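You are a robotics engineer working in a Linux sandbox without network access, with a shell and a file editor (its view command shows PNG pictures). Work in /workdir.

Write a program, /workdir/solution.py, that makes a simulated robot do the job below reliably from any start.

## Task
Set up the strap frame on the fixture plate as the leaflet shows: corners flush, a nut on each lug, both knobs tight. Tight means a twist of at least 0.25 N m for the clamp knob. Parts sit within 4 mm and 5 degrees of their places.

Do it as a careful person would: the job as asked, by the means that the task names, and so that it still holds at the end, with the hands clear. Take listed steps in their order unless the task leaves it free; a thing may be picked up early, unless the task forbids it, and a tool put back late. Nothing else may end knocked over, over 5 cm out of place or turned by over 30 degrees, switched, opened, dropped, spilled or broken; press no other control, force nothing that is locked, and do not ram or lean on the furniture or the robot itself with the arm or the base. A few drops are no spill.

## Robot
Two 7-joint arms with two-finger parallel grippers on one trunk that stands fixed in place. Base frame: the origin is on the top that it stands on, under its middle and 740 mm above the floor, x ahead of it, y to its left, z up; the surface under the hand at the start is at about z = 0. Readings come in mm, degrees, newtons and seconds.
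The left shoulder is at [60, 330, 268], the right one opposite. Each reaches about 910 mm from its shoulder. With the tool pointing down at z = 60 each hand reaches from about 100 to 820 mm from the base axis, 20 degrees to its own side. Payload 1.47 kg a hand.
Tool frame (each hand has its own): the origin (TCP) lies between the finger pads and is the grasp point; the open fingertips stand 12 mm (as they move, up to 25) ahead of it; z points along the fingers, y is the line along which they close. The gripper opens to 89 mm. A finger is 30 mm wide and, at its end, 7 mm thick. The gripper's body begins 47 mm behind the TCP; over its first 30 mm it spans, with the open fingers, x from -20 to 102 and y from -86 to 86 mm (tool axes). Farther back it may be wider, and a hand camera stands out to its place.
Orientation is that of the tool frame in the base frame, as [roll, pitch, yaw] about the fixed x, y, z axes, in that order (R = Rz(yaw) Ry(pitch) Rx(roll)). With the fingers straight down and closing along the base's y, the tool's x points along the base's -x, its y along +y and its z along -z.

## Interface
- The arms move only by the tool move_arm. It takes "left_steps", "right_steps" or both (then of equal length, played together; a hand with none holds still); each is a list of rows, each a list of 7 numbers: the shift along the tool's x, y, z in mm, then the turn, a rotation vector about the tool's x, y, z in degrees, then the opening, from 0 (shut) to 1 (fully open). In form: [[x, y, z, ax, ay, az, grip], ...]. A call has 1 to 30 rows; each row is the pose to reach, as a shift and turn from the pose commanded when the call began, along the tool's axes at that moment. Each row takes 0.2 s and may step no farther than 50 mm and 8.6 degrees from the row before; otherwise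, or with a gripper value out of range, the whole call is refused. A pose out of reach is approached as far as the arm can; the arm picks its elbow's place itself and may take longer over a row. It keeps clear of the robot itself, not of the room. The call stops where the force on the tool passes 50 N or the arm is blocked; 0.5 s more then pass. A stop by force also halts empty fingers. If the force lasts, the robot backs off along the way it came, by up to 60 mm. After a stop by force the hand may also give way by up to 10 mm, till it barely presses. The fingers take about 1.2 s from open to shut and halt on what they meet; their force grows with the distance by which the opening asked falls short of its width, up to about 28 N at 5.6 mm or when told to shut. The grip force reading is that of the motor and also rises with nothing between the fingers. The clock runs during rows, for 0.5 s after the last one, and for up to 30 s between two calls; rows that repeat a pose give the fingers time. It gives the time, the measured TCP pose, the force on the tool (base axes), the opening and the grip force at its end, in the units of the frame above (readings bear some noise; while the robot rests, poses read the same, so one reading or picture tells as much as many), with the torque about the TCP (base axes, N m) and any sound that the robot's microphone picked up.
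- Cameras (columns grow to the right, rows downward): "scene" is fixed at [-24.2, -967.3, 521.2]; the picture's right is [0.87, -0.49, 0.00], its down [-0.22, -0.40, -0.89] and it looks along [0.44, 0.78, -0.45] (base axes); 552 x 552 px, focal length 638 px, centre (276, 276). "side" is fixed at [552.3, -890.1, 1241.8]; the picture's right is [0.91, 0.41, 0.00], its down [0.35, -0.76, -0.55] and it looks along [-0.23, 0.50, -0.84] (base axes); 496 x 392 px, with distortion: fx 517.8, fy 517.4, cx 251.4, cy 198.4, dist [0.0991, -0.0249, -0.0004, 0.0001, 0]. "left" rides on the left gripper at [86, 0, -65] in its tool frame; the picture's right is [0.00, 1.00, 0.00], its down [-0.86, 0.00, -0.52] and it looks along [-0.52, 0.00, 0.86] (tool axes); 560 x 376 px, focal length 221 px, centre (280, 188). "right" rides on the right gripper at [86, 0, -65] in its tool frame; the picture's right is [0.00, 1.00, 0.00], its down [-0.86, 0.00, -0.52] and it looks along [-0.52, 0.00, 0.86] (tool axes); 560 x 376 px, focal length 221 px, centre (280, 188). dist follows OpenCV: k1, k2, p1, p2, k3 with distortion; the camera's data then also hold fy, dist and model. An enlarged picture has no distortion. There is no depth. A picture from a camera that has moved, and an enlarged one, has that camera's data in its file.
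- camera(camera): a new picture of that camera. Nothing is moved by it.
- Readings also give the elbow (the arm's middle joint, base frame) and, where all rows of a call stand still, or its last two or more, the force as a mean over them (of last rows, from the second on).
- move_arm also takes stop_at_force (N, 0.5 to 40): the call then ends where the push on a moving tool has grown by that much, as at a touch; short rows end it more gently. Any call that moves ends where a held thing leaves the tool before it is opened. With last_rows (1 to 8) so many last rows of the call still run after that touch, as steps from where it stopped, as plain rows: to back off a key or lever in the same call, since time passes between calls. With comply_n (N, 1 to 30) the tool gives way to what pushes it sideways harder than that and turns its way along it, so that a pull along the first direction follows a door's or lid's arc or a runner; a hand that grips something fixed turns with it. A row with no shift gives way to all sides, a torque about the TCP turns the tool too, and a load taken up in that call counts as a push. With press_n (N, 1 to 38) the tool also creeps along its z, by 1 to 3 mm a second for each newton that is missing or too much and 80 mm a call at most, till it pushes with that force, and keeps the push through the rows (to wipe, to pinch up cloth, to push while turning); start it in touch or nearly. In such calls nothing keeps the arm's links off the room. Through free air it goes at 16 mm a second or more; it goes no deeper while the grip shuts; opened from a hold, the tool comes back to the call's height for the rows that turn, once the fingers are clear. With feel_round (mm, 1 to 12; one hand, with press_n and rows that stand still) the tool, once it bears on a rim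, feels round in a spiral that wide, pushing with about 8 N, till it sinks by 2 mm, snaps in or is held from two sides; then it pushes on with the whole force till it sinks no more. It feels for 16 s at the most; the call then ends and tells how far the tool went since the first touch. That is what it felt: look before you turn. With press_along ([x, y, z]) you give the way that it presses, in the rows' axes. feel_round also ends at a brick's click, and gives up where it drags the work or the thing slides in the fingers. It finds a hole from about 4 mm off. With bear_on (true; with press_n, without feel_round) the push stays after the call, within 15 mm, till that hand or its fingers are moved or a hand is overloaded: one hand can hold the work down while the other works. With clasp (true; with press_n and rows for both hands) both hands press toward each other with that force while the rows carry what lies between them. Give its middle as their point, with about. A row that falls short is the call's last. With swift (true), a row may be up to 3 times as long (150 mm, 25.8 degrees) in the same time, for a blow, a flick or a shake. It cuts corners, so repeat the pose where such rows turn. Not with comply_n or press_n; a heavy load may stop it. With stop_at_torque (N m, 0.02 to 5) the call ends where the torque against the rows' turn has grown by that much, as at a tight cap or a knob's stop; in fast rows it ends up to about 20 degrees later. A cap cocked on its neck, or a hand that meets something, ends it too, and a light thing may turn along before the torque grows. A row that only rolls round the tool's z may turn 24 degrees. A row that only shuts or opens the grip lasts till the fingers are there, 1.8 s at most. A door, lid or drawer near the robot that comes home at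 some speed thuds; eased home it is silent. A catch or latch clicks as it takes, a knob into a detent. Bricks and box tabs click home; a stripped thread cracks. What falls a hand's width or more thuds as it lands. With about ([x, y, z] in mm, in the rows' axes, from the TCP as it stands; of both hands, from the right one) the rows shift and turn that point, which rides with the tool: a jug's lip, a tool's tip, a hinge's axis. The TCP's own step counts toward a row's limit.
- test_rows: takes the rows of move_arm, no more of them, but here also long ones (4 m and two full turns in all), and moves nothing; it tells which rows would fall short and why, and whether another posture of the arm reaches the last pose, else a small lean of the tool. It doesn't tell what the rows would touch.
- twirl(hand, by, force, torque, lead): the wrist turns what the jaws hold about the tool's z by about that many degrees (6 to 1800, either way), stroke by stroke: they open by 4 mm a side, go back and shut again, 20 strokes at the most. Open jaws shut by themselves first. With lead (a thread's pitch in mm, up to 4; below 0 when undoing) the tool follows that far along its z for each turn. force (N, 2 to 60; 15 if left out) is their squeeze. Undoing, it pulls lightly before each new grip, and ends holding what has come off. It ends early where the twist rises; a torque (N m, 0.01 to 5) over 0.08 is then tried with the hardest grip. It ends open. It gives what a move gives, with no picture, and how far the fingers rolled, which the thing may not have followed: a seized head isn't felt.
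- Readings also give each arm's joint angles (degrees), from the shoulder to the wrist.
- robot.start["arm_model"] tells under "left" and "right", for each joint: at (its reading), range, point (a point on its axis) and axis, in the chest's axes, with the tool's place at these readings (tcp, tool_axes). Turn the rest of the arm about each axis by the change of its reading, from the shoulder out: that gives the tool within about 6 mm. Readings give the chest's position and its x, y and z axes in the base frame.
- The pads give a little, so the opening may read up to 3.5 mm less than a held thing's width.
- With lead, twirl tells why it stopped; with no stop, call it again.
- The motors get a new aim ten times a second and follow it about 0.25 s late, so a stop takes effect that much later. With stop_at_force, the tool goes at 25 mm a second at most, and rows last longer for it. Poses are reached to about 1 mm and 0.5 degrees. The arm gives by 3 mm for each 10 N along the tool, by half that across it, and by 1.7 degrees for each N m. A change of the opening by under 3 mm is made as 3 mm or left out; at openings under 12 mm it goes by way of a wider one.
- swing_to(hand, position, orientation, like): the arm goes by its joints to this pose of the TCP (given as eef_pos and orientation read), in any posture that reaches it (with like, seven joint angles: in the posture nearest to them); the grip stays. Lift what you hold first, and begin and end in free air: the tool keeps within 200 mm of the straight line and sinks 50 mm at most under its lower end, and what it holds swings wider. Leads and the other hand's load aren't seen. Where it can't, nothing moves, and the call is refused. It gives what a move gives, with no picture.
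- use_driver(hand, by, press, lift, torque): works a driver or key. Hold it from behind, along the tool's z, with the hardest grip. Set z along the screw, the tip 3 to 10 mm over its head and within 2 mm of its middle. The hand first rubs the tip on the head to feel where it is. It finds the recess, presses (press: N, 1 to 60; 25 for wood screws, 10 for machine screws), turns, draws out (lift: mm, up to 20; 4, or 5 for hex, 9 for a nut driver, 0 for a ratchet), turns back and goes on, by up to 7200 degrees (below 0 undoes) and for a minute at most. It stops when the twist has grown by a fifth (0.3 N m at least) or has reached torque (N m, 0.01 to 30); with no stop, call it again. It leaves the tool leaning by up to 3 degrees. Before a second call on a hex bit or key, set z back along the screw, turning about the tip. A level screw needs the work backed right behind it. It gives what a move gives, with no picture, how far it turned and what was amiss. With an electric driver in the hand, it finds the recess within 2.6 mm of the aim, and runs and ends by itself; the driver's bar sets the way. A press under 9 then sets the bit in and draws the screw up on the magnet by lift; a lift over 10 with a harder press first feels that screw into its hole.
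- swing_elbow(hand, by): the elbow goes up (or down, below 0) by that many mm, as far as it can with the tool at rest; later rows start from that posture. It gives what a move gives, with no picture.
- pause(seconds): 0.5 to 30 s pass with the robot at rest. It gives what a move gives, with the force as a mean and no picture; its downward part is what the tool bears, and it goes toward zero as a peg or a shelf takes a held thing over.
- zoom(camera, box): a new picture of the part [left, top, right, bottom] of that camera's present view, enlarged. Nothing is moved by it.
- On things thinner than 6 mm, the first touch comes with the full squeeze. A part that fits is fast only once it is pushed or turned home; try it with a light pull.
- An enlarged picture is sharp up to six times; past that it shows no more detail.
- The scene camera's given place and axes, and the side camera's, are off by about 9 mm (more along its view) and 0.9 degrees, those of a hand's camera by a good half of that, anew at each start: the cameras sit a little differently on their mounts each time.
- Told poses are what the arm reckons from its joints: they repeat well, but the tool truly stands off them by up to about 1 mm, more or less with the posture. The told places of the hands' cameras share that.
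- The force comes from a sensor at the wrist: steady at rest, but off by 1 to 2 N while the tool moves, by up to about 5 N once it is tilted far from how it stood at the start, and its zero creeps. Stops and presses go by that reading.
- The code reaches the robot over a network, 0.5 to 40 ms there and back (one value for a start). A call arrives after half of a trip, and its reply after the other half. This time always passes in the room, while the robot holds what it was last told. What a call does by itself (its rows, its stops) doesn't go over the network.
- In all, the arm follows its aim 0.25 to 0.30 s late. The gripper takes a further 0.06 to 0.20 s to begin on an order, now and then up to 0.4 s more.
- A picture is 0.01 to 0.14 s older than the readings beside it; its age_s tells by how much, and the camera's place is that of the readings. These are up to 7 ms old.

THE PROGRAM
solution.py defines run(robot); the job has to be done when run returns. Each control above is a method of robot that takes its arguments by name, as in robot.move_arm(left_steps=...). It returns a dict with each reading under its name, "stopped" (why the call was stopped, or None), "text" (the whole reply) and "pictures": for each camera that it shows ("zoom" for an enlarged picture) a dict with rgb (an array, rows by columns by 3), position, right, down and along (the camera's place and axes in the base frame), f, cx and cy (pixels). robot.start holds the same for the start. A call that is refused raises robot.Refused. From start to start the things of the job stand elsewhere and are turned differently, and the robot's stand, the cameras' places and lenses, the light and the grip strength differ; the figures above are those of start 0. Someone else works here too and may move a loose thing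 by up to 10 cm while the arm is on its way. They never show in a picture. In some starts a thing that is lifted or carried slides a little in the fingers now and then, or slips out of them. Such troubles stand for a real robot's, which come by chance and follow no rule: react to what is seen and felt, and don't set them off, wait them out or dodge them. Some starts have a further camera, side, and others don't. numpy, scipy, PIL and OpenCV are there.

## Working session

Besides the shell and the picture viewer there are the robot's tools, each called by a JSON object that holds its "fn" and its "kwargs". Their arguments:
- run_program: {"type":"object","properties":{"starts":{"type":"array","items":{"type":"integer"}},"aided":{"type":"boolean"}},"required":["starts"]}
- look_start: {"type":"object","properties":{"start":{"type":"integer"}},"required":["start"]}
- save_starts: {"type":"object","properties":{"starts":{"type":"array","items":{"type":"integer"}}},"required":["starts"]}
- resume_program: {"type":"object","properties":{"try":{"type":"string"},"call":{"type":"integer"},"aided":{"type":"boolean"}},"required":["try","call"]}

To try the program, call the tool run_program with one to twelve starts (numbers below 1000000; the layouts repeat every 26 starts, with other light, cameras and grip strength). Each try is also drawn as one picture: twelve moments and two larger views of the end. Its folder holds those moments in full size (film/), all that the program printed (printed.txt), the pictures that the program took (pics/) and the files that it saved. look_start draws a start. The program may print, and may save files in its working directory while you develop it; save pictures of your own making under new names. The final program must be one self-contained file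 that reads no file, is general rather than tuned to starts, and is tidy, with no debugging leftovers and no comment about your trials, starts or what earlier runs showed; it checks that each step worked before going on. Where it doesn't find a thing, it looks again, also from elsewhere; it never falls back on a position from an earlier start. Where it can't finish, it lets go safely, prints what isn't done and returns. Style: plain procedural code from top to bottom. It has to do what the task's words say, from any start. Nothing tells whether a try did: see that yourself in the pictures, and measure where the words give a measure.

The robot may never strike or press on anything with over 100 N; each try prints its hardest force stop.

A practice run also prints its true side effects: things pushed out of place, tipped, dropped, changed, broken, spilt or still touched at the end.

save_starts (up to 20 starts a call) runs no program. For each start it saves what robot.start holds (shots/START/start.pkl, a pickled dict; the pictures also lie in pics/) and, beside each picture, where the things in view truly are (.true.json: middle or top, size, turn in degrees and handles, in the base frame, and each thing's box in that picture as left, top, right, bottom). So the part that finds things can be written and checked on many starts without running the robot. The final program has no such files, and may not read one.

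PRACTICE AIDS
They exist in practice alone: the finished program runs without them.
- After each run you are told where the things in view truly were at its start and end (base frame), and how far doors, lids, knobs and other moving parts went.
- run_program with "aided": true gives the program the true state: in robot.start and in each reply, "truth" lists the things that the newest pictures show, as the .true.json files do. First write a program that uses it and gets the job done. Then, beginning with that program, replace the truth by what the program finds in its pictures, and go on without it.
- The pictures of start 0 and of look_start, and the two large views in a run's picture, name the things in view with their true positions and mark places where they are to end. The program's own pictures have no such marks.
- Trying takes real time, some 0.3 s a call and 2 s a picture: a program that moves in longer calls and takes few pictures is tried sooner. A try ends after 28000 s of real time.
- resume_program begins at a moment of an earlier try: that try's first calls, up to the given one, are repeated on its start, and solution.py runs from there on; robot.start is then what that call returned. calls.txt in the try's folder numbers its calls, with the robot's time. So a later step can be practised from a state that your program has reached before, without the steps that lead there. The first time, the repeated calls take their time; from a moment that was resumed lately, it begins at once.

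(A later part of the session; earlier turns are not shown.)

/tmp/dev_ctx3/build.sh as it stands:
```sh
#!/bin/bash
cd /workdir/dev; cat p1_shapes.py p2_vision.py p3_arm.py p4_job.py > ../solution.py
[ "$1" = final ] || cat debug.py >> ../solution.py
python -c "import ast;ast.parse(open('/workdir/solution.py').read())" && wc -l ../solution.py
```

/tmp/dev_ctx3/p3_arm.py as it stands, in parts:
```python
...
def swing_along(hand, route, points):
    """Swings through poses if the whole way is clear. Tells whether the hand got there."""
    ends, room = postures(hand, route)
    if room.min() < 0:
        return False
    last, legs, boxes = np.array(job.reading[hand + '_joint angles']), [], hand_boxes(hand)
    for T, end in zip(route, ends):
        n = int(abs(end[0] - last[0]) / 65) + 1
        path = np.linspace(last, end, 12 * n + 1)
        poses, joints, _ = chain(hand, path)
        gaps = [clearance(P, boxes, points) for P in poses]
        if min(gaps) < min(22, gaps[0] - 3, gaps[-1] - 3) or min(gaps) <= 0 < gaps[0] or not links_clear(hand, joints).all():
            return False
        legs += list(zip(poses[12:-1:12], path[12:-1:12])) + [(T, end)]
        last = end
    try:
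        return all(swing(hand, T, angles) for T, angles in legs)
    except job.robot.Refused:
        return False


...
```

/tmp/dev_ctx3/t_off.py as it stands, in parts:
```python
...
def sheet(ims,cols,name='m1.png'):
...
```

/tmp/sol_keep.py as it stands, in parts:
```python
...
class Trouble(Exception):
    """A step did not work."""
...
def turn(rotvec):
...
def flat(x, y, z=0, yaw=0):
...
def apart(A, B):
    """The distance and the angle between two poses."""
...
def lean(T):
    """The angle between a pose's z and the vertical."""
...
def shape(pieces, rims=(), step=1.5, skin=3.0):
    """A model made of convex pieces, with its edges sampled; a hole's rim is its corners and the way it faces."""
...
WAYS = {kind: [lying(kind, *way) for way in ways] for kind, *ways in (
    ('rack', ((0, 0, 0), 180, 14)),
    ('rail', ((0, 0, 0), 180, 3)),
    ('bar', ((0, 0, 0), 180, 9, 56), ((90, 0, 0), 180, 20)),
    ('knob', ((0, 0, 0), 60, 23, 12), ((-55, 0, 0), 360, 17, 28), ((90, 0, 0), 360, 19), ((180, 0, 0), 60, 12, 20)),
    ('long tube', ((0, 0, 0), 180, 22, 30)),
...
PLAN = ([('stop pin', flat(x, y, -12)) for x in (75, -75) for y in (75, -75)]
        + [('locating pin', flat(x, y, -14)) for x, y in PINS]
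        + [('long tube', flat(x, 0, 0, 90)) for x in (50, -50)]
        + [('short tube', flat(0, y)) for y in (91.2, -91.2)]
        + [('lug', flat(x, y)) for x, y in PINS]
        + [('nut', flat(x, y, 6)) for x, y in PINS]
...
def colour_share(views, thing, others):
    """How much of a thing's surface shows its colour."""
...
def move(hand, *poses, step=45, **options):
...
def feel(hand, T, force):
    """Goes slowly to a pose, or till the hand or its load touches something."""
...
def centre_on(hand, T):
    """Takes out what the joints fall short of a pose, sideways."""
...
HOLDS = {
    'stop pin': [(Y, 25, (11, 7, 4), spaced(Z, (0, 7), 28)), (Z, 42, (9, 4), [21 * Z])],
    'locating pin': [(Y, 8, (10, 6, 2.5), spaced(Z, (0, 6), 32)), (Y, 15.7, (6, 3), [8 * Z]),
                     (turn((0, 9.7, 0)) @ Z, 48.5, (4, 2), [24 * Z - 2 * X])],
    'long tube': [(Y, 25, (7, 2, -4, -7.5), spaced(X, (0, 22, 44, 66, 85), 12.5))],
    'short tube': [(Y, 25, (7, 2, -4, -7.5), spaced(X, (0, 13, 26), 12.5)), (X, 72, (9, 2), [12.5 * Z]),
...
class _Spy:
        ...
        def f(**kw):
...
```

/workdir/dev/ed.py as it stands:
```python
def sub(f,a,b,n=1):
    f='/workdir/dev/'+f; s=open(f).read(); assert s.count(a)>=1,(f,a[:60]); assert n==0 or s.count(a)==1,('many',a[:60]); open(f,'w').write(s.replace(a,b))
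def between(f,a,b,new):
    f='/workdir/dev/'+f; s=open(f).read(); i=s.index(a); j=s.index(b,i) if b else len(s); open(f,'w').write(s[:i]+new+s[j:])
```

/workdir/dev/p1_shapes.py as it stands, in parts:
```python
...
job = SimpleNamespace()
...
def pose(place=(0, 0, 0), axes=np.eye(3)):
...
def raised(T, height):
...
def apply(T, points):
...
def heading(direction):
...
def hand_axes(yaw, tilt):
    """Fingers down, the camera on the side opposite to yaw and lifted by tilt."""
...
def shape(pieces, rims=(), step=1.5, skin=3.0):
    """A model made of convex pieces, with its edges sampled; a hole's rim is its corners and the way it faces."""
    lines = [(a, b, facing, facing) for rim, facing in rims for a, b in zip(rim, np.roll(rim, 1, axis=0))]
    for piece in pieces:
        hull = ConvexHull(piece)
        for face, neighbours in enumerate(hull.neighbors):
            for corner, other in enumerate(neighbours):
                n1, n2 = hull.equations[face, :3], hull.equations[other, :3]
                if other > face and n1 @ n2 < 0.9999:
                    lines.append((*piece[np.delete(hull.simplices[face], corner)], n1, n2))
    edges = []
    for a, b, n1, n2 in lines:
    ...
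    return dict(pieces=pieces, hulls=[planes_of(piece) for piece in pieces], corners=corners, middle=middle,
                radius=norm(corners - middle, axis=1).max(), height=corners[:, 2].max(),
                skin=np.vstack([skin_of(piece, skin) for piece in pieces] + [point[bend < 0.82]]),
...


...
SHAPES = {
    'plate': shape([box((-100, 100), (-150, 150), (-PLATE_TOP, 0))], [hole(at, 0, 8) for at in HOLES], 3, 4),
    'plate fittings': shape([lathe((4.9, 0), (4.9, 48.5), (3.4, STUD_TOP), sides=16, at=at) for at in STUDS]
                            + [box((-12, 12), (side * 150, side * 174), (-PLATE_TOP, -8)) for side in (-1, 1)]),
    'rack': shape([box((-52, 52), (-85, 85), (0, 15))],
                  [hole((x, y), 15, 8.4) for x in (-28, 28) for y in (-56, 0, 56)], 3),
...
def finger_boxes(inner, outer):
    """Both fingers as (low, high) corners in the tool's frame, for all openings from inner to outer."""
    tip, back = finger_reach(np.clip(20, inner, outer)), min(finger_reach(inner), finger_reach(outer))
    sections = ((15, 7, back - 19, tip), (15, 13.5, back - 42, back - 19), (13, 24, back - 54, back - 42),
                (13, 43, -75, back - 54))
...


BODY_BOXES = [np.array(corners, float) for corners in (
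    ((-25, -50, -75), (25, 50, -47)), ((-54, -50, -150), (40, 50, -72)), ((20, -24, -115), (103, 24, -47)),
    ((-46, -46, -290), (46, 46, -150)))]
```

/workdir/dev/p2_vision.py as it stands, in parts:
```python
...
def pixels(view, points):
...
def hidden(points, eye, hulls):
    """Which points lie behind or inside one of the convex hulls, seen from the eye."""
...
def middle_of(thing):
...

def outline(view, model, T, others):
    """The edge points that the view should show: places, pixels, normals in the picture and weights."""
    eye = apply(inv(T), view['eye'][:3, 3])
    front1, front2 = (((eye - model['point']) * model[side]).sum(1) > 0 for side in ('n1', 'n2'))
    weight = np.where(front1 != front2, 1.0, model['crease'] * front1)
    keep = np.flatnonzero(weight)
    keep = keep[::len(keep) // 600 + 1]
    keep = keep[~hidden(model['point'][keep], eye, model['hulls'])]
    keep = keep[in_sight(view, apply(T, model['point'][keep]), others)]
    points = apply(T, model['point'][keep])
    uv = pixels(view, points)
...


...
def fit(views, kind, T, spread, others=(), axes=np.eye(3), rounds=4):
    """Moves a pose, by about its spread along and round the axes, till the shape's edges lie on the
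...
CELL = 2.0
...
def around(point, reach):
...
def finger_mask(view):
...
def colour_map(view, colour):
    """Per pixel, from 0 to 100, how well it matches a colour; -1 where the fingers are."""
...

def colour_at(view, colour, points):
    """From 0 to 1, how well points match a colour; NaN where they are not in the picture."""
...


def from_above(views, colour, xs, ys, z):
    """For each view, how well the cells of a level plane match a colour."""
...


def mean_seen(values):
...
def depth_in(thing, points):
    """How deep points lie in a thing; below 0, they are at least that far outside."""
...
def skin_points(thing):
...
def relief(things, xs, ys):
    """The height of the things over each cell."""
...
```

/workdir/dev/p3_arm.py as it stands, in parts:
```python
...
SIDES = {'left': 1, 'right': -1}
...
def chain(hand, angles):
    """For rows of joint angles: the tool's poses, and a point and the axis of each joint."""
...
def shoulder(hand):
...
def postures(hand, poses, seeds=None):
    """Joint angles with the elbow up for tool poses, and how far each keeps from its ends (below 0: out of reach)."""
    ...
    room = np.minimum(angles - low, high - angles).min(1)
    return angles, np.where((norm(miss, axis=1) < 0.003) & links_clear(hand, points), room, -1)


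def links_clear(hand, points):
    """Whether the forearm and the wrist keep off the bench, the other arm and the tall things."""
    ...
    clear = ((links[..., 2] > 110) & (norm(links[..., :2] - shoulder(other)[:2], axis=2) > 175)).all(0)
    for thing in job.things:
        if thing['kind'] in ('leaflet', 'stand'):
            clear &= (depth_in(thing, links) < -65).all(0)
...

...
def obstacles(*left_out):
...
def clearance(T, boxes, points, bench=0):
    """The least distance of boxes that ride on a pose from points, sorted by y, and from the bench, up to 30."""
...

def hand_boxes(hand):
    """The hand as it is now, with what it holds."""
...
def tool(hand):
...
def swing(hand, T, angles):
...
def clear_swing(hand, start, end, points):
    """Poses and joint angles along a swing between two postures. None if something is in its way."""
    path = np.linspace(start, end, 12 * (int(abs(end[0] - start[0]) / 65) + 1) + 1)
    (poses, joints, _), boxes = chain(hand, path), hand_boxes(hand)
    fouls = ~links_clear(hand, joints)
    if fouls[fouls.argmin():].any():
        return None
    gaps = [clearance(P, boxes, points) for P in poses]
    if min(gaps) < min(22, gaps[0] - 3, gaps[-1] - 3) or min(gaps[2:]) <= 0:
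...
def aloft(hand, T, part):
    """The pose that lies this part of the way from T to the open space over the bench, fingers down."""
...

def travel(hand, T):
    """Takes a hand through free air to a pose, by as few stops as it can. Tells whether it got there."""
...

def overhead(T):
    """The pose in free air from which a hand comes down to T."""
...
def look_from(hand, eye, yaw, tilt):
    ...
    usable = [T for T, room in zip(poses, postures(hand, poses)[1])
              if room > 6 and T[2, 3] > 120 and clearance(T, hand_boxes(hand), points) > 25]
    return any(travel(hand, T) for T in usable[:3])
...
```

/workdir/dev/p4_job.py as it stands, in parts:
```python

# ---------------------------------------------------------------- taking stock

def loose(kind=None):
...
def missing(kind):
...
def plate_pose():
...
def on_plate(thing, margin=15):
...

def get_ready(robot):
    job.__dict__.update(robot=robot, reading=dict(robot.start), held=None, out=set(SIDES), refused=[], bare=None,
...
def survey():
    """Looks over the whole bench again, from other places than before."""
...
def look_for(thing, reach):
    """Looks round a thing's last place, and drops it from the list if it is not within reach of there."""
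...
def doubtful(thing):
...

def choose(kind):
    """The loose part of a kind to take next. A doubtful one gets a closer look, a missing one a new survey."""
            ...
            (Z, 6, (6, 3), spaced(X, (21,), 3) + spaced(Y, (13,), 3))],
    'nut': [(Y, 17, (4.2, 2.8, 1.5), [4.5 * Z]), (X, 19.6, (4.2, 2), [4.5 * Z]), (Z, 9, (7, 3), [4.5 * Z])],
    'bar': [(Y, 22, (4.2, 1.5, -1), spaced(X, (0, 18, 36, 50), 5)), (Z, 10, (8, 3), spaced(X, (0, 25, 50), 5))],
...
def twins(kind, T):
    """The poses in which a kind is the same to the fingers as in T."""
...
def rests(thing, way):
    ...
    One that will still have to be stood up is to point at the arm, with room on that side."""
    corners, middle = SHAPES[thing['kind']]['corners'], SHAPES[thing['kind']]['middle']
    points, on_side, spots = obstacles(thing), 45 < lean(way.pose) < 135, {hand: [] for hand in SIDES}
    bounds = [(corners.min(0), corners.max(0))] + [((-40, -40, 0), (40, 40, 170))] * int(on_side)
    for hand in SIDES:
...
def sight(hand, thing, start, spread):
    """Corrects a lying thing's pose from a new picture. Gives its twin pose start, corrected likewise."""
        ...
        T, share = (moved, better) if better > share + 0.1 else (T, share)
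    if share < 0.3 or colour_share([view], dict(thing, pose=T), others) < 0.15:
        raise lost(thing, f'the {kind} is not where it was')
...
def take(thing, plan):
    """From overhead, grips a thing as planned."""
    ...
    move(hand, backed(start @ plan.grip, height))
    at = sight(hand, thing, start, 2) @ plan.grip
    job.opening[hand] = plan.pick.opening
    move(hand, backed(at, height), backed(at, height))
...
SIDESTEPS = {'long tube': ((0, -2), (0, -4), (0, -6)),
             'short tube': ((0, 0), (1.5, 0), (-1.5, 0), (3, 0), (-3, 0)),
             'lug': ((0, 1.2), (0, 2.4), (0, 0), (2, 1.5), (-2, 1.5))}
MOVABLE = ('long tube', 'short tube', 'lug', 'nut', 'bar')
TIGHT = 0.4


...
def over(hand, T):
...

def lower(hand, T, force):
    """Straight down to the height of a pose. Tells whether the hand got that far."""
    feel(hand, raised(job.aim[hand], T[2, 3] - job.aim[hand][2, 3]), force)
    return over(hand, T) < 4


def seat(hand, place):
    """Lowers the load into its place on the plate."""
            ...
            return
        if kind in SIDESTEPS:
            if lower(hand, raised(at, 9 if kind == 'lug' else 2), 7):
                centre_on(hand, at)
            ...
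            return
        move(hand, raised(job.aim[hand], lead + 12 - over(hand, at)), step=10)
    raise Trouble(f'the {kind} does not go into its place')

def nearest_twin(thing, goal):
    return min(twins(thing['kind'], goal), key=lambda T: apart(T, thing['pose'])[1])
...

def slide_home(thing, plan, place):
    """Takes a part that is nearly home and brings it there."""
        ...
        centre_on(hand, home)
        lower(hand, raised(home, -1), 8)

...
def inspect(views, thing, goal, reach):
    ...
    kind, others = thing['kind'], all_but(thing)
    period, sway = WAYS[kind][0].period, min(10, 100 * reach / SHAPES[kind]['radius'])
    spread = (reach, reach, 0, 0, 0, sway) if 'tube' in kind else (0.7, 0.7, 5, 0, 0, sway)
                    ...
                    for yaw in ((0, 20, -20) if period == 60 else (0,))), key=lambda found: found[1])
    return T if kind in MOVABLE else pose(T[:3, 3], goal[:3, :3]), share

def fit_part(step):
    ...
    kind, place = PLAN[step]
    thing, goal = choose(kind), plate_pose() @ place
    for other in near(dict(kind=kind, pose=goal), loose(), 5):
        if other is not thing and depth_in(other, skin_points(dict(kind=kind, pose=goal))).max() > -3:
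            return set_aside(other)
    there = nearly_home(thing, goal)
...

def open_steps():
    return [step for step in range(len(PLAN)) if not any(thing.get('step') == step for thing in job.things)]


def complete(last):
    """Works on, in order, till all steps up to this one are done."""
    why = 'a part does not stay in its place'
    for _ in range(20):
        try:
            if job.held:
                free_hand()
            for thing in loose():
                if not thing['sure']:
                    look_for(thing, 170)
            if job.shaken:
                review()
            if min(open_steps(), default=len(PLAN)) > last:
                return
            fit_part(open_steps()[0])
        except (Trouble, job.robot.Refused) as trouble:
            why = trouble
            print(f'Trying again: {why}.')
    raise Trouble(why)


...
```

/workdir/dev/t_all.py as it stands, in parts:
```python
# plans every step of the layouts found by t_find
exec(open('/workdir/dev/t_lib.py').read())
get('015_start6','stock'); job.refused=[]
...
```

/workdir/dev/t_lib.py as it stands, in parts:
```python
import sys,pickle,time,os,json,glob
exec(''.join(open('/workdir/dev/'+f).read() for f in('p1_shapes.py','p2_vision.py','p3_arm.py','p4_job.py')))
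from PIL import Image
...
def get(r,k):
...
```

```bash
cd /workdir/dev; grep -n "hand_boxes\|links_clear" p*.py; cat > /tmp/e.py <<'E'
from ed import *
# finger model
sub('p1_shapes.py',"((15, 7, back - 19, tip), (15, 13.5, back - 42, back - 19),","((15, 7, back - 17.5, tip), (15, 13.5, back - 42, back - 17.5),")
sub('p1_shapes.py',"height=corners[:, 2].max(),","bounds=(corners.min(0), corners.max(0)),")
sub('p4_job.py',"'nut': [(Y, 17, (4.2, 2.8, 1.5), [4.5 * Z])","'nut': [(Y, 17, (2.4, 1.2, 4.2), [4.5 * Z])")
sub('p4_job.py',"""    corners, middle = SHAPES[thing['kind']]['corners'], SHAPES[thing['kind']]['middle']
""","""    corners, middle, bounds = (SHAPES[thing['kind']][name] for name in ('corners', 'middle', 'bounds'))
""")
sub('p4_job.py',"bounds = [(corners.min(0), corners.max(0))] + ","bounds = [bounds] + ")
# other arm
between('p3_arm.py','def links_clear','    for thing in job.things:\n        if thing[\'kind\'] in (\'leaflet\'','''def links_clear(hand, poses, points):
    """Whether the forearm, the wrist and the camera keep off the bench, the other arm and the tall things."""
    links = np.concatenate([np.linspace(points[:, 3], points[:, 4], 6), points[None, :, 6]])
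    other, = (shoulder(name)[:2] for name in SIDES if name != hand)
    clear = ((links[..., 2] > 110) & (norm((links[..., :2] - other) / (210, 165), axis=2) > 1)).all(0)
    clear &= norm(((poses @ job.lens[hand]['mount'][:, 3])[:, :2] - other) / (160, 125), axis=1) > 1
''')
sub('p3_arm.py',"links_clear(hand, points), room","links_clear(hand, reached, points), room")
between('p3_arm.py','def hand_boxes','# ------','''def hand_room(hand, T, points):
    """The clearance of a hand at a pose, with its present opening and with what it holds."""
    width = job.reading[hand + '_grip_width']
    room = clearance(T, finger_boxes(width, width) + BODY_BOXES, points)
    if job.held:
        room = min(room, clearance(T @ job.held['in_hand'], [SHAPES[job.held['kind']]['bounds']], points))
    return room


''')
sub('p3_arm.py',"""    (poses, joints, _), boxes = chain(hand, path), hand_boxes(hand)
    fouls = ~links_clear(hand, joints)""","""    poses, joints, _ = chain(hand, path)
    fouls = ~links_clear(hand, poses, joints)""")
sub('p3_arm.py',"gaps = [clearance(P, boxes, points) for P in poses]","gaps = [hand_room(hand, P, points) for P in poses]")
sub('p3_arm.py',"clearance(T, hand_boxes(hand), points) > 25","hand_room(hand, T, points) > 25")
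between('p3_arm.py','def travel','def overhead','''def route_to(hand, T, by_open_space):
    """The poses and joint angles of the fewest swings that take a hand to a pose. None if there is no way."""
    here, points, legs = tool(hand), obstacles(job.held), {}
    out = T[:2, 3] + here[:2, 3] - 2 * shoulder(hand)[:2]
    stops = [here, raised(here, 90), aloft(hand, here, 0.45), aloft(hand, here, 1),
             pose((*shoulder(hand)[:2] + 380 * out / norm(out), 350), hand_axes(heading(out) + 180, 0)),
             aloft(hand, T, 1), aloft(hand, T, 0.45), raised(T, 90), T]
    angles, room = postures(hand, stops)
    angles[0] = job.reading[hand + '_joint angles']

    def leg(a, b):
        if (a, b) not in legs:
            legs[a, b] = clear_swing(hand, angles[a], angles[b], points) if min(room[b], room[8]) >= 0 else None
        return legs[a, b]

    for between in (picked for n in range(6) for picked in combinations(range(1, 8), n)):
        route = list(zip((0, *between), (*between, 8)))
        if (not by_open_space or {3, 5} <= set(between)) and all(leg(a, b) is not None for a, b in route):
            return [stop for a, b in route for stop in leg(a, b) + [(stops[b], angles[b])]]
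    return None


def travel(hand, T):
    """Takes a hand through free air to a pose. Tells whether it got there."""
    for by_open_space in (False, True):
        route = route_to(hand, T, by_open_space)
        try:
            return bool(route) and all(swing(hand, *stop) for stop in route)
        except job.robot.Refused:
            continue
    return False


''')
# sight
sub('p4_job.py',"    if share < 0.3 or colour_share([view], dict(thing, pose=T), others) < 0.15:","    if share < (0.3 if colour_share([view], dict(thing, pose=T), others) > 0.15 else 0.5):")
sub('p4_job.py',"""    at = sight(hand, thing, start, 2) @ plan.grip
""","""    at, closer = start @ plan.grip, sight(hand, thing, start, 2) @ plan.grip
    at = pose(at[:3, 3] + at[:3, 1] * apply(inv(at), closer[:3, 3])[1], closer[:3, :3])
""")
E
PYTHONPATH=/workdir/dev python /tmp/e.py; grep -n "'height'" *.py
```

```text
p3_arm.py:51:    return angles, np.where((norm(miss, axis=1) < 0.003) & links_clear(hand, points), room, -1)
p3_arm.py:54:def links_clear(hand, points):
p3_arm.py:90:def hand_boxes(hand):
p3_arm.py:176:    (poses, joints, _), boxes = chain(hand, path), hand_boxes(hand)
p3_arm.py:177:    fouls = ~links_clear(hand, joints)
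p3_arm.py:295:              if room > 6 and T[2, 3] > 120 and clearance(T, hand_boxes(hand), points) > 25]
```

```bash
cd /workdir/dev; cat > /tmp/e.py <<'E'
from ed import *
between('p4_job.py',"        if kind in SIDESTEPS:\n            if lower","        move(hand, raised(job.aim[hand], lead + 12","""        if kind not in SIDESTEPS:
            if not lower(hand, at, 7):
                move(hand, job.aim[hand], press_n=14, feel_round=4, press_along=(-job.aim[hand][2, :3]).tolist())
        elif lower(hand, raised(at, 11 if kind == 'lug' else 4), 7):
            centre_on(hand, at)
            lower(hand, at, 8)
        if over(hand, at) < SEATED:
            return
""")
between('p4_job.py',"def lower(","def seat(",'''def lower(hand, T, force):
    """Straight down to just under the height of a pose. Tells whether the hand got about that far."""
    feel(hand, raised(job.aim[hand], T[2, 3] - 2 - job.aim[hand][2, 3]), force)
    return over(hand, T) < SEATED


''')
sub('p4_job.py',"TIGHT = 0.4\n","SEATED = 5.5\nTIGHT = 0.4\n")
sub('p4_job.py',"        lower(hand, raised(home, -1), 8)","        lower(hand, raised(home, 1), 8)")
between('p4_job.py',"    period, sway = WAYS[kind][0].period","    return T if kind in MOVABLE",'''    if 'tube' in kind:
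        trials = [(goal, (r, r, 0, 0, 0, 100 * r / SHAPES[kind]['radius'])) for r in {2, reach}]
    else:
        yaws = (0, 20, -20) if WAYS[kind][0].period == 60 else (0,)
        trials = [(goal @ flat(0, 0, 0, yaw), (0.7, 0.7, 5, 0, 0, min(10, 3 * reach))) for yaw in yaws]
    T, share = max((fit(views, kind, *trial, others) for trial in trials), key=lambda found: found[1])
''')
between('p4_job.py',"def nearest_twin","def slide_home","")
between('p4_job.py',"def open_steps","def complete","")
sub('p4_job.py',"def get_ready(",'''def open_steps():
    return [step for step in range(len(PLAN)) if not any(thing.get('step') == step for thing in job.things)]


def nearest_twin(thing, goal):
    return min(twins(thing['kind'], goal), key=lambda T: apart(T, thing['pose'])[1])


def nearly_home(thing, goal):
    """Whether a part is on its seat, or a knob on its stud, so that it need not be lifted."""
    shift = (thing['pose'] - goal)[:3, 3]
    if thing['kind'] == 'knob':
        return norm(shift[:2]) < 5 and lean(thing['pose']) < 12
    return norm(shift[:2]) < (12 if 'tube' in thing['kind'] else 4) and shift[2] < 2.5 and lean(thing['pose']) < 3 and (
        'tube' not in thing['kind'] or apart(nearest_twin(thing, goal), thing['pose'])[1] < 8)


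def home_of(thing):
    """The open step at whose place a loose part nearly is. None if there is none."""
    return next((step for step in open_steps()
                 if PLAN[step][0] == thing['kind'] and nearly_home(thing, plate_pose() @ PLAN[step][1])), None)


def get_ready(''')
between('p4_job.py',"def choose(","# ------",'''def choose(step):
    """The loose part to take for a step. A doubtful one gets a closer look, a missing one a new survey."""
    kind = PLAN[step][0]
    for surveys_left in (3, 2, 1, 0):
        for _ in range(6):
            parts = [thing for thing in loose(kind) if home_of(thing) in (None, step)]
            if not parts or missing(kind) and surveys_left == 3:
                break
            thing = max(parts, key=lambda thing: 3 * (home_of(thing) == step) + on_plate(thing) + min(thing['sure'], 0.6)
                        + thing['sure'] / 100 - lean(thing['pose']) / 500 - 0.2 * thing.get('failures', 0))
            if not doubtful(thing):
                return thing
            look_for(thing, 40)
        if surveys_left:
            survey()
    raise Trouble(f'no {kind} is to be found')


''')
sub('p4_job.py',"thing, goal = choose(kind), plate_pose() @ place","thing, goal = choose(step), plate_pose() @ place")
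sub('p4_job.py',"""        if other is not thing and depth_in(other, skin_points(dict(kind=kind, pose=goal))).max() > -3:
""","""        in_the_way = depth_in(other, skin_points(dict(kind=kind, pose=goal))).max() > -3
        if in_the_way and other is not thing and home_of(other) is None:
""")
sub('p2_vision.py','''def outline(view, model, T, others):
    """The edge points that the view should show: places, pixels, normals in the picture and weights."""
    eye = apply(inv(T), view['eye'][:3, 3])
    front1, front2 = (((eye - model['point']) * model[side]).sum(1) > 0 for side in ('n1', 'n2'))
    weight = np.where(front1 != front2, 1.0, model['crease'] * front1)
    keep = np.flatnonzero(weight)
    keep = keep[::len(keep) // 600 + 1]
    keep = keep[~hidden(model['point'][keep], eye, model['hulls'])]
''','''def edges_from(eye, model, most):
    """Which of a shape's edge points show from a place in its own frame, and the weights of all."""
    front1, front2 = (((eye - model['point']) * model[side]).sum(1) > 0 for side in ('n1', 'n2'))
    weight = np.where(front1 != front2, 1.0, model['crease'] * front1)
    keep = np.flatnonzero(weight)
    keep = keep[::len(keep) // most + 1]
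    return keep[~hidden(model['point'][keep], eye, model['hulls'])], weight


def outline(view, model, T, others, most=600):
    """The edge points that the view should show: places, pixels, normals in the picture and weights."""
    keep, weight = edges_from(apply(inv(T), view['eye'][:3, 3]), model, most)
''')
E
PYTHONPATH=/workdir/dev python /tmp/e.py; ./build.sh
cat > p2b_search.py <<'E'


# ---------------------------------------------------------------- finding things by their edges

BINS = 8
DIRECTIONS = Rotation.random(200, random_state=0).apply((0, 0, 1))


def silhouettes(model):
    """For each of the directions: points spread over the outline that a shape shows from there, and their tangents."""
    if 'silhouettes' not in model:
        picks = []
        for direction in DIRECTIONS:
            keep, weight = edges_from(model['middle'] + 300 * direction, model, 400)
            run = np.cumsum(weight[keep] * norm(np.cross(model['along'][keep], direction), axis=1))
            picks.append(keep[np.searchsorted(run, run[-1] * (np.arange(36) + 0.5) / 36)])
        model['silhouettes'] = np.float32((model['point'] - model['middle'])[picks]), np.float32(model['along'][picks])
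    return model['silhouettes']


def bin_of(x, y):
    return np.rint(np.arctan2(y, x) * (BINS / np.pi)).astype(int) % BINS


def stray_edges(view, others):
    """For each direction and pixel: how strong an edge runs there that none of the known things accounts for."""
    image = cv2.GaussianBlur(view['rgb'].astype(np.float32), (0, 0), 1.0)
    slopes = [cv2.Sobel(image, -1, *order, scale=0.25) / (cv2.blur(image.mean(2), (9, 9))[..., None] + 25)
              for order in ((1, 0), (0, 1))]
    contrasts = []
    for angle in np.arange(BINS) * np.pi / BINS:
        slope = slopes[1] * np.float32(np.cos(angle)) - slopes[0] * np.float32(np.sin(angle))
        contrasts.append(np.sqrt(slope.mean(2) ** 2 + 3 * slope.var(2)))
    known, fingers = np.zeros((BINS, *image.shape[:2]), np.uint8), finger_mask(view)
    for other in others:
        if other['kind'] in WAYS or 'plate' in other['kind']:
            _, uv, normal, length = outline(view, SHAPES[other['kind']], other['pose'], [o for o in others if o is not other and o['kind'] != 'clutter'], 2000)
            for (u, v), (nx, ny), k in zip(uv, normal, bin_of(normal[:, 1], -normal[:, 0])):
                for layer in (k - 1, k, k + 1):
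                    cv2.line(known[layer % BINS], (int(u - 3 * ny), int(v + 3 * nx)), (int(u + 3 * ny), int(v - 3 * nx)), 1, 7)
    layers = []
    for k in range(BINS):
        strength = np.maximum(contrasts[k] - contrasts[k - BINS // 2] - 0.015, 0) * (known[k] == 0) * ~fingers
        layers.append(np.uint8(255 * strength / (strength + 0.06)))
    return layers


def spread_out(layers, reach):
    """Edge layers widened by so many pixels, less what chance would give in their neighbourhood."""
    disc = cv2.getStructuringElement(cv2.MORPH_ELLIPSE, (2 * reach + 1,) * 2)
    wide = [cv2.GaussianBlur(cv2.dilate(layer, disc), (0, 0), reach / 2) for layer in layers]
    return np.array([np.int8(np.int16(layer) // 2 - cv2.blur(layer, (12 * reach,) * 2) // 3) for layer in wide])


def edge_match(view, layers, model, axes, middles):
    """For many poses, from 0 to 1, how well the shape's outline meets the edge layers; NaN if it is out of view."""
    back = np.float32(inv(view['eye']))
    facing = (np.einsum('nji,nj->ni', axes, np.float32(view['eye'][:3, 3]) - middles) @ np.float32(DIRECTIONS.T)).argmax(1)
    turned = (back[:3, :3] @ axes).transpose(0, 2, 1)
    points, tangents = (values[facing] @ turned for values in silhouettes(model))
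    points += apply(back, middles)[:, None]
    rays = points[..., :2] / np.maximum(points[..., 2:], 1)
    u, v = (np.int32(view['centre'][k] + np.float32(view['f']) * rays[..., k]) for k in range(2))
    inside = (u >= 0) & (u < view['size'][0]) & (v >= 0) & (v < view['size'][1])
    bins = bin_of(*(tangents[..., k] - rays[..., k] * tangents[..., 2] for k in range(2)))
    return np.where(inside.mean(1) > 0.6, (layers[bins, v * inside, u * inside] * inside).mean(1) / 127, np.nan)


def come_to_rest(model, axes, places, ground, rng):
    """Tips shapes over places on the ground till their middles are as low as can be. Gives their axes and middles."""
    xs, ys, heights = ground
    skin = model['skin'] - model['middle']
    skin = np.float32(skin[np.unique(np.rint(skin / max(5, model['radius'] / 9)), axis=0, return_index=True)[1]])
    cells = np.float32((places - (xs[0], ys[0])) / CELL + 0.5)

    def height(axes, cells):
        x, y, z = (axes[:, k] @ skin.T for k in range(3))
        i, j = np.int32(x / CELL + cells[:, :1]), np.int32(y / CELL + cells[:, 1:])
        return (heights.take(i * len(ys) + j, mode='clip') - z).max(1), z.min(1)

    z, low = height(axes, cells)
    under = heights[np.int32(cells[:, 0]), np.int32(cells[:, 1])]
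    ...
E
```

```text
1713 ../solution.py
```

```bash
cd /workdir/dev; cat > /tmp/e.py <<'E'
from ed import *
between('p2b_search.py','def come_to_rest',None,'''def come_to_rest(model, axes, places, ground, rng):
    """Tips shapes over places on the ground till their middles are as low as can be. Gives their axes and middles."""
    xs, ys, heights = ground
    skin = model['skin'] - model['middle']
    skin = np.float32(skin[np.unique(np.rint(skin / max(5, model['radius'] / 9)), axis=0, return_index=True)[1]]).T
    axes, cells = np.float32(axes), np.float32((places - (xs[0], ys[0])) / CELL + 0.5)

    def height(axes, cells):
        i, j = (np.int32(axes[:, k] @ skin / CELL + cells[:, k, None]) for k in range(2))
        under = heights.take(i * len(ys) + j, mode='clip')
        return (under - axes[:, 2] @ skin).max(1), np.ptp(under, axis=1) > 2

    z, uneven = height(axes, cells)
    uneven = np.flatnonzero(uneven)
    for angle in (32, 22, 15, 10, 7, 4, 2):
        first = rng.uniform(0, 2 * np.pi)
        for side in first + np.arange(5) * 0.8 * np.pi:
            tipped = np.float32(turn((angle * np.cos(side), angle * np.sin(side), 0))) @ axes[uneven]
            lower = height(tipped, cells[uneven])[0]
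            better = lower < z[uneven] - 0.2
            axes[uneven[better]], z[uneven[better]] = tipped[better], lower[better]
    return axes, np.float32(np.column_stack([places, z]))


def edge_proposals(views, kind, region, others, count):
    """The poses, however they lean, at which a kind's outline best meets the edges that nothing else accounts for."""
    model, rng = SHAPES[kind], np.random.default_rng(0)
    xs, ys = (np.arange(low - 110, high + 110, CELL) for low, high in region)
    ground = xs, ys, relief([other for other in others if other['kind'] != 'clutter'], xs, ys)
    layers = [spread_out(stray_edges(view, others), 3) for view in views]

    grid = np.stack(np.broadcast_arrays(xs[:, None], ys, ground[2] + 8), axis=2)
    stir = mean_seen([looked_up(view, np.maximum(layer.max(0), 0), grid) for view, layer in zip(views, layers)])
    stir = (cv2.GaussianBlur(stir, (0, 0), 4) ** 2 * (ground[2] < 100))[55:-55, 55:-55].ravel() + 1e-9
    places = grid[55:-55, 55:-55, :2].reshape(-1, 2)[rng.choice(len(stir), 60000, p=stir / stir.sum())]
    odds = np.array([1 + way.period * model['radius'] / 400 for way in WAYS[kind]])
    ways = np.array([way.pose[:3, :3] for way in WAYS[kind]])[rng.choice(len(odds), len(places), p=odds / odds.sum())]
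    axes = turn(np.outer(rng.uniform(0, 360, len(places)), (0, 0, 1))) @ ways

    for survivors, children in ((400, 40), (100, 60), (count, 0)):
        batches = [come_to_rest(model, axes[k:k + 4000], places[k:k + 4000], ground, rng) for k in range(0, len(axes), 4000)]
        scores = np.hstack([[edge_match(view, layer, model, *batch) for view, layer in zip(views, layers)] for batch in batches])
        scores = np.nansum(scores, 0) / (np.isfinite(scores).sum(0) + 1)
        axes, middles = (np.concatenate(part)[np.argsort(-scores)] for part in zip(*batches))
        spots = np.column_stack([middles[:, :2] / 10, 1.5 * np.abs(axes[:, 2, 2])])
        best = np.sort(np.unique(np.rint(spots), axis=0, return_index=True)[1])[:survivors]
        if not children:
            job.dbg = np.sort(scores)[::-1][best]
            return [pose(middles[k], Rotation.from_matrix(axes[k]).as_matrix()) @ pose(-model['middle']) for k in best]
        best = np.repeat(best, children)
        places = middles[best, :2] + rng.normal(0, 2.5, (len(best), 2))
        axes = turn(np.outer(rng.normal(0, min(12, 200 / model['radius']), len(best)), (0, 0, 1))) @ axes[best]
''')
between('p2_vision.py','def colour_at','def from_above','''def looked_up(view, image, points):
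    """An image's values where a view shows points, in hundreds; NaN where they are not in the picture."""
    uv = np.float32(pixels(view, points) - 0.5)
    values = cv2.remap(image, uv.reshape(len(uv), -1, 2), None, cv2.INTER_NEAREST, borderValue=-1)
    return np.where(values < 0, np.nan, np.float32(values) / 100).reshape(points.shape[:-1])


def colour_at(view, colour, points):
    return looked_up(view, colour_map(view, colour), points)


''')
sub('t_lib.py',"'p2_vision.py',","'p2_vision.py','p2b_search.py',")
sub('build.sh',"p2_vision.py","p2_vision.py p2b_search.py")
E
PYTHONPATH=/workdir/dev python /tmp/e.py; cd ..; ls runs/017_start{3,12,10,6,5}/d | grep find | tr '\n' ' '
cat > dev/t_edge.py <<'E'
# t_edge.py RUN k [all] : hides each part near the views' middle in turn and searches for it by edges
exec(open('/workdir/dev/t_lib.py').read())
d=get(sys.argv[1],int(sys.argv[2])); V=d['views']; c=np.mean(d['region'],axis=1)
things=d['others']+d['found']
for t in things:
    if t['kind'] in HOLDS and norm(middle_of(t)[:2]-c)<170:
        others=[o for o in things if o is not t]; t0=time.time()
        Ts=edge_proposals(V,t['kind'],around(c,190),others,6); t1=time.time()
        print(t['kind'],'step' in t,'%.0fs'%(t1-t0),*['%.2f(%.0f L%.0f)'%(s,norm(apply(T,SHAPES[t['kind']]['middle'])-middle_of(t)),lean(T)) for s,T in zip(job.dbg,Ts)],flush=True)
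E
export OMP_NUM_THREADS=1; python dev/t_edge.py 017_start3 317
```

```text
008_find.pkl 033_find.pkl 045_find.pkl 054_find.pkl 124_find.pkl 147_find.pkl 152_find.pkl 183_find.pkl 187_find.pkl 192_find.pkl 196_find.pkl 200_find.pkl 205_find.pkl 210_find.pkl 214_find.pkl 218_find.pkl 223_find.pkl 040_find.pkl 187_find.pkl 190_find.pkl 194_find.pkl 198_find.pkl 202_find.pkl 206_find.pkl 210_find.pkl 214_find.pkl 218_find.pkl 005_find.pkl 039_find.pkl 048_find.pkl 070_find.pkl 112_find.pkl 315_find.pkl 317_find.pkl 321_find.pkl 323_find.pkl 327_find.pkl 329_find.pkl 333_find.pkl 335_find.pkl 339_find.pkl 352_find.pkl 357_find.pkl 359_find.pkl 364_find.pkl 366_find.pkl 371_find.pkl 373_find.pkl 378_find.pkl 380_find.pkl 038_find.pkl 030_find.pkl 043_find.pkl 047_find.pkl 050_find.pkl 166_find.pkl 189_find.pkl 191_find.pkl bar True 6s 0.17(53 L4) 0.17(215 L34) 0.16(55 L0) 0.16(52 L0) 0.16(74 L118) 0.16(239 L34)
bar True 6s 0.18(52 L0) 0.18(53 L3) 0.18(54 L0) 0.17(52 L4) 0.17(51 L0) 0.17(24 L22)
long tube True 5s 0.16(155 L8) 0.16(156 L8) 0.15(158 L93) 0.15(163 L15) 0.14(170 L0) 0.14(170 L2)
stop pin True 5s 0.24(18 L29) 0.22(12 L180) 0.22(12 L178) 0.21(15 L158) 0.21(12 L180) 0.21(18 L29)
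locating pin True 4s 0.22(137 L97) 0.20(138 L97) 0.20(135 L97) 0.19(137 L99) 0.18(162 L93) 0.18(70 L96)
lug True 5s 0.19(221 L45) 0.18(21 L73) 0.17(206 L124) 0.17(146 L0) 0.17(222 L44) 0.16(147 L1)
washer True 3s 0.20(300 L44) 0.19(296 L48) 0.18(283 L33) 0.18(134 L66) 0.18(77 L72) 0.18(322 L45)
washer True 4s 0.21(234 L49) 0.19(30 L93) 0.19(126 L51) 0.19(36 L93) 0.18(32 L93) 0.18(237 L46)
nut True 4s 0.22(151 L165) 0.22(152 L101) 0.20(146 L90) 0.20(58 L81) 0.19(148 L90) 0.17(58 L74)
stop pin True 5s 0.22(12 L20) 0.22(12 L20) 0.21(18 L28) 0.20(12 L180) 0.19(14 L163) 0.18(12 L180)
long tube True 5s 0.15(60 L95) 0.14(69 L0) 0.14(62 L0) 0.14(65 L97) 0.14(61 L1) 0.14(78 L0)
short tube False 6s 0.37(1 L1) 0.31(1 L90) 0.29(2 L0) 0.25(7 L39) 0.20(31 L9) 0.19(12 L92)
```

```bash
cd /workdir; cat > /tmp/a.py <<'E'
exec(open('/workdir/dev/t_lib.py').read())
d=get('017_start3',317); V=d['views']; ims=[]
for v in V[:2]:
    L=np.array(stray_edges(v,d['others'])).max(0)
    ims+=[cv2.resize((255*(v['rgb']/255.)**.7).astype(np.uint8),(840,564)),cv2.resize(np.dstack([L]*3),(840,564),interpolation=cv2.INTER_AREA)]
sheet(ims,2)
E
python /tmp/a.py
```

```text
(no output)
```

View /workdir/m1.png

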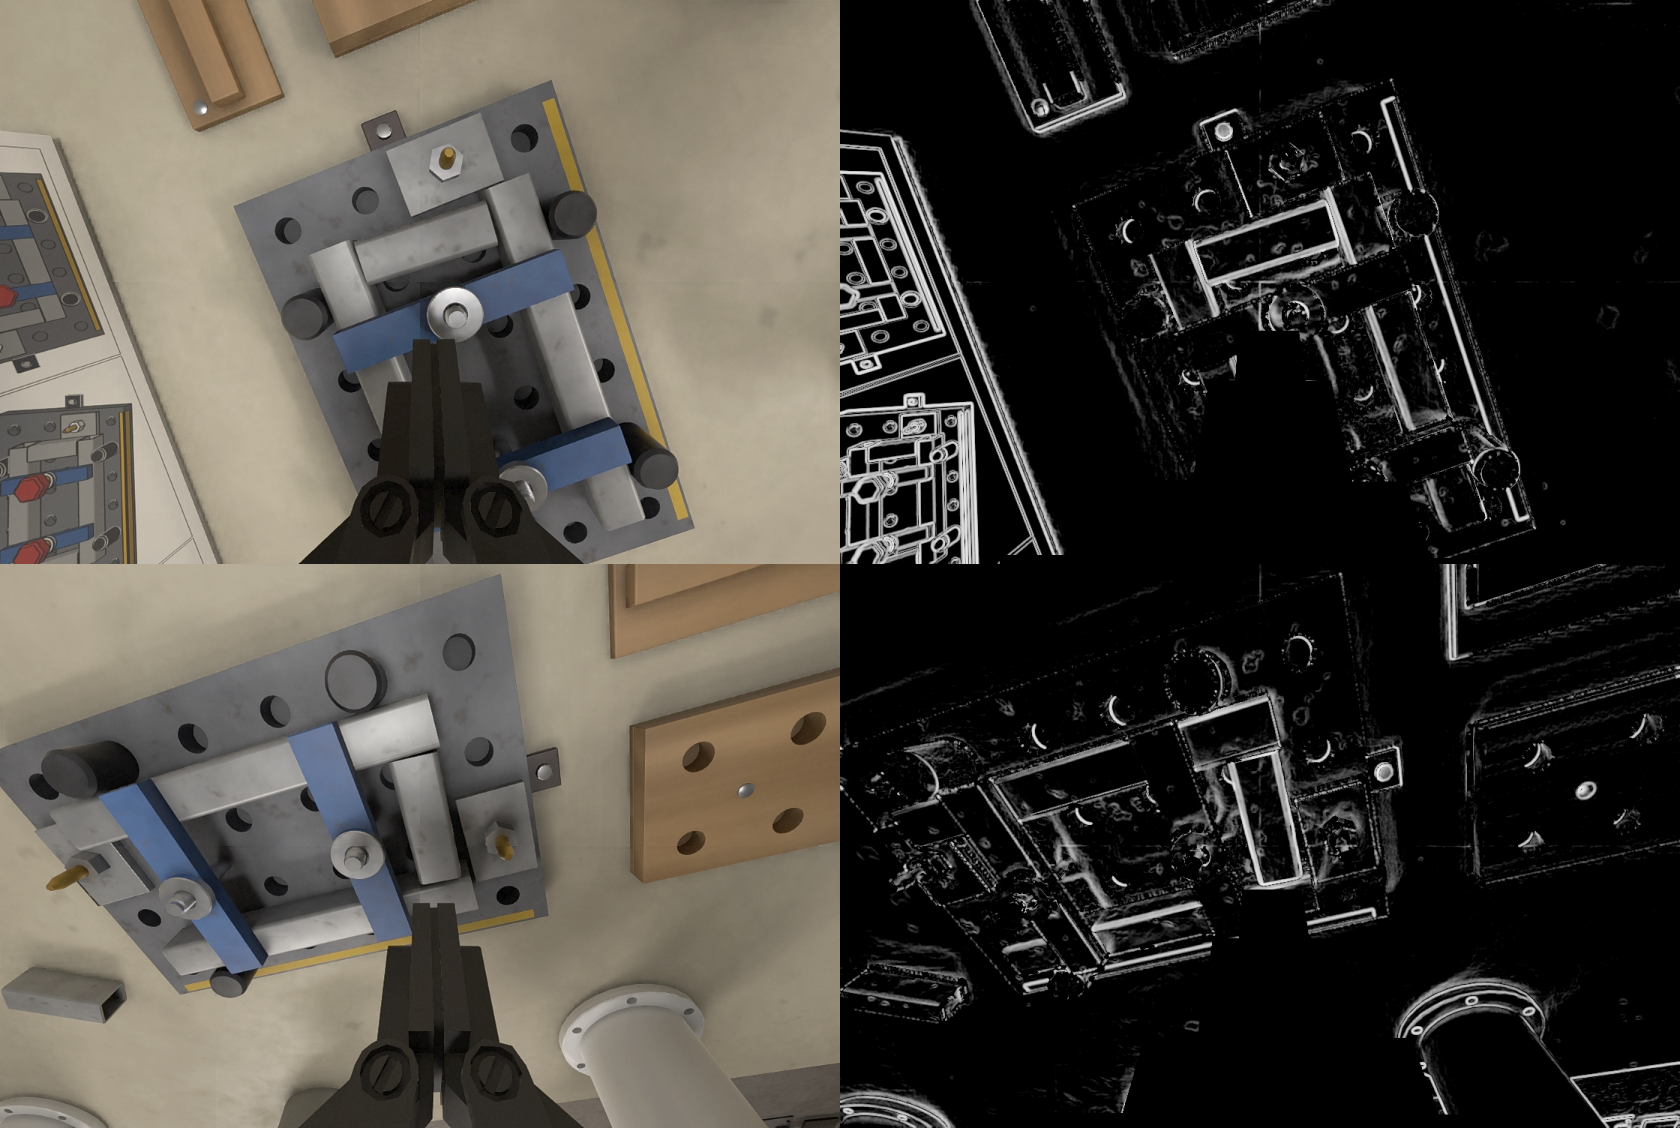

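```bash
cd /workdir; cat > /tmp/a.py <<'E'
exec(open('/workdir/dev/t_lib.py').read())
d=get('017_start10',183); d=get('017_start3',39); V=d['views']; P=plate_pose(); ims=[]
d=get('017_start3',2); V=d['views']; P=plate_pose()
xs=np.arange(-110,110,.25); ys=np.arange(-190,190,.25)
g=apply(P,np.stack(np.broadcast_arrays(xs[:,None],ys,0.),axis=2))
d=get('017_start3',317); V=d['views']
v=V[0]; uv=np.float32(pixels(v,g)-.5); im=cv2.remap(v['rgb'],uv,None,cv2.INTER_LINEAR); im=(255*(im/255.)**.7).astype(np.uint8)
for x in range(-100,101,10): cv2.line(im,(0,(x+110)*4),(20,(x+110)*4),(255,0,0),1); cv2.putText(im,str(x),(22,(x+110)*4+4),0,.4,(255,0,0),1)
for y in range(-180,181,10): cv2.line(im,((y+190)*4,0),((y+190)*4,15),(255,0,0),1); cv2.putText(im,str(y),((y+190)*4-14,28),0,.35,(255,0,0),1)
Image.fromarray(im).save('/workdir/m1.png')
E
python /tmp/a.py
```

```text
(no output)
```

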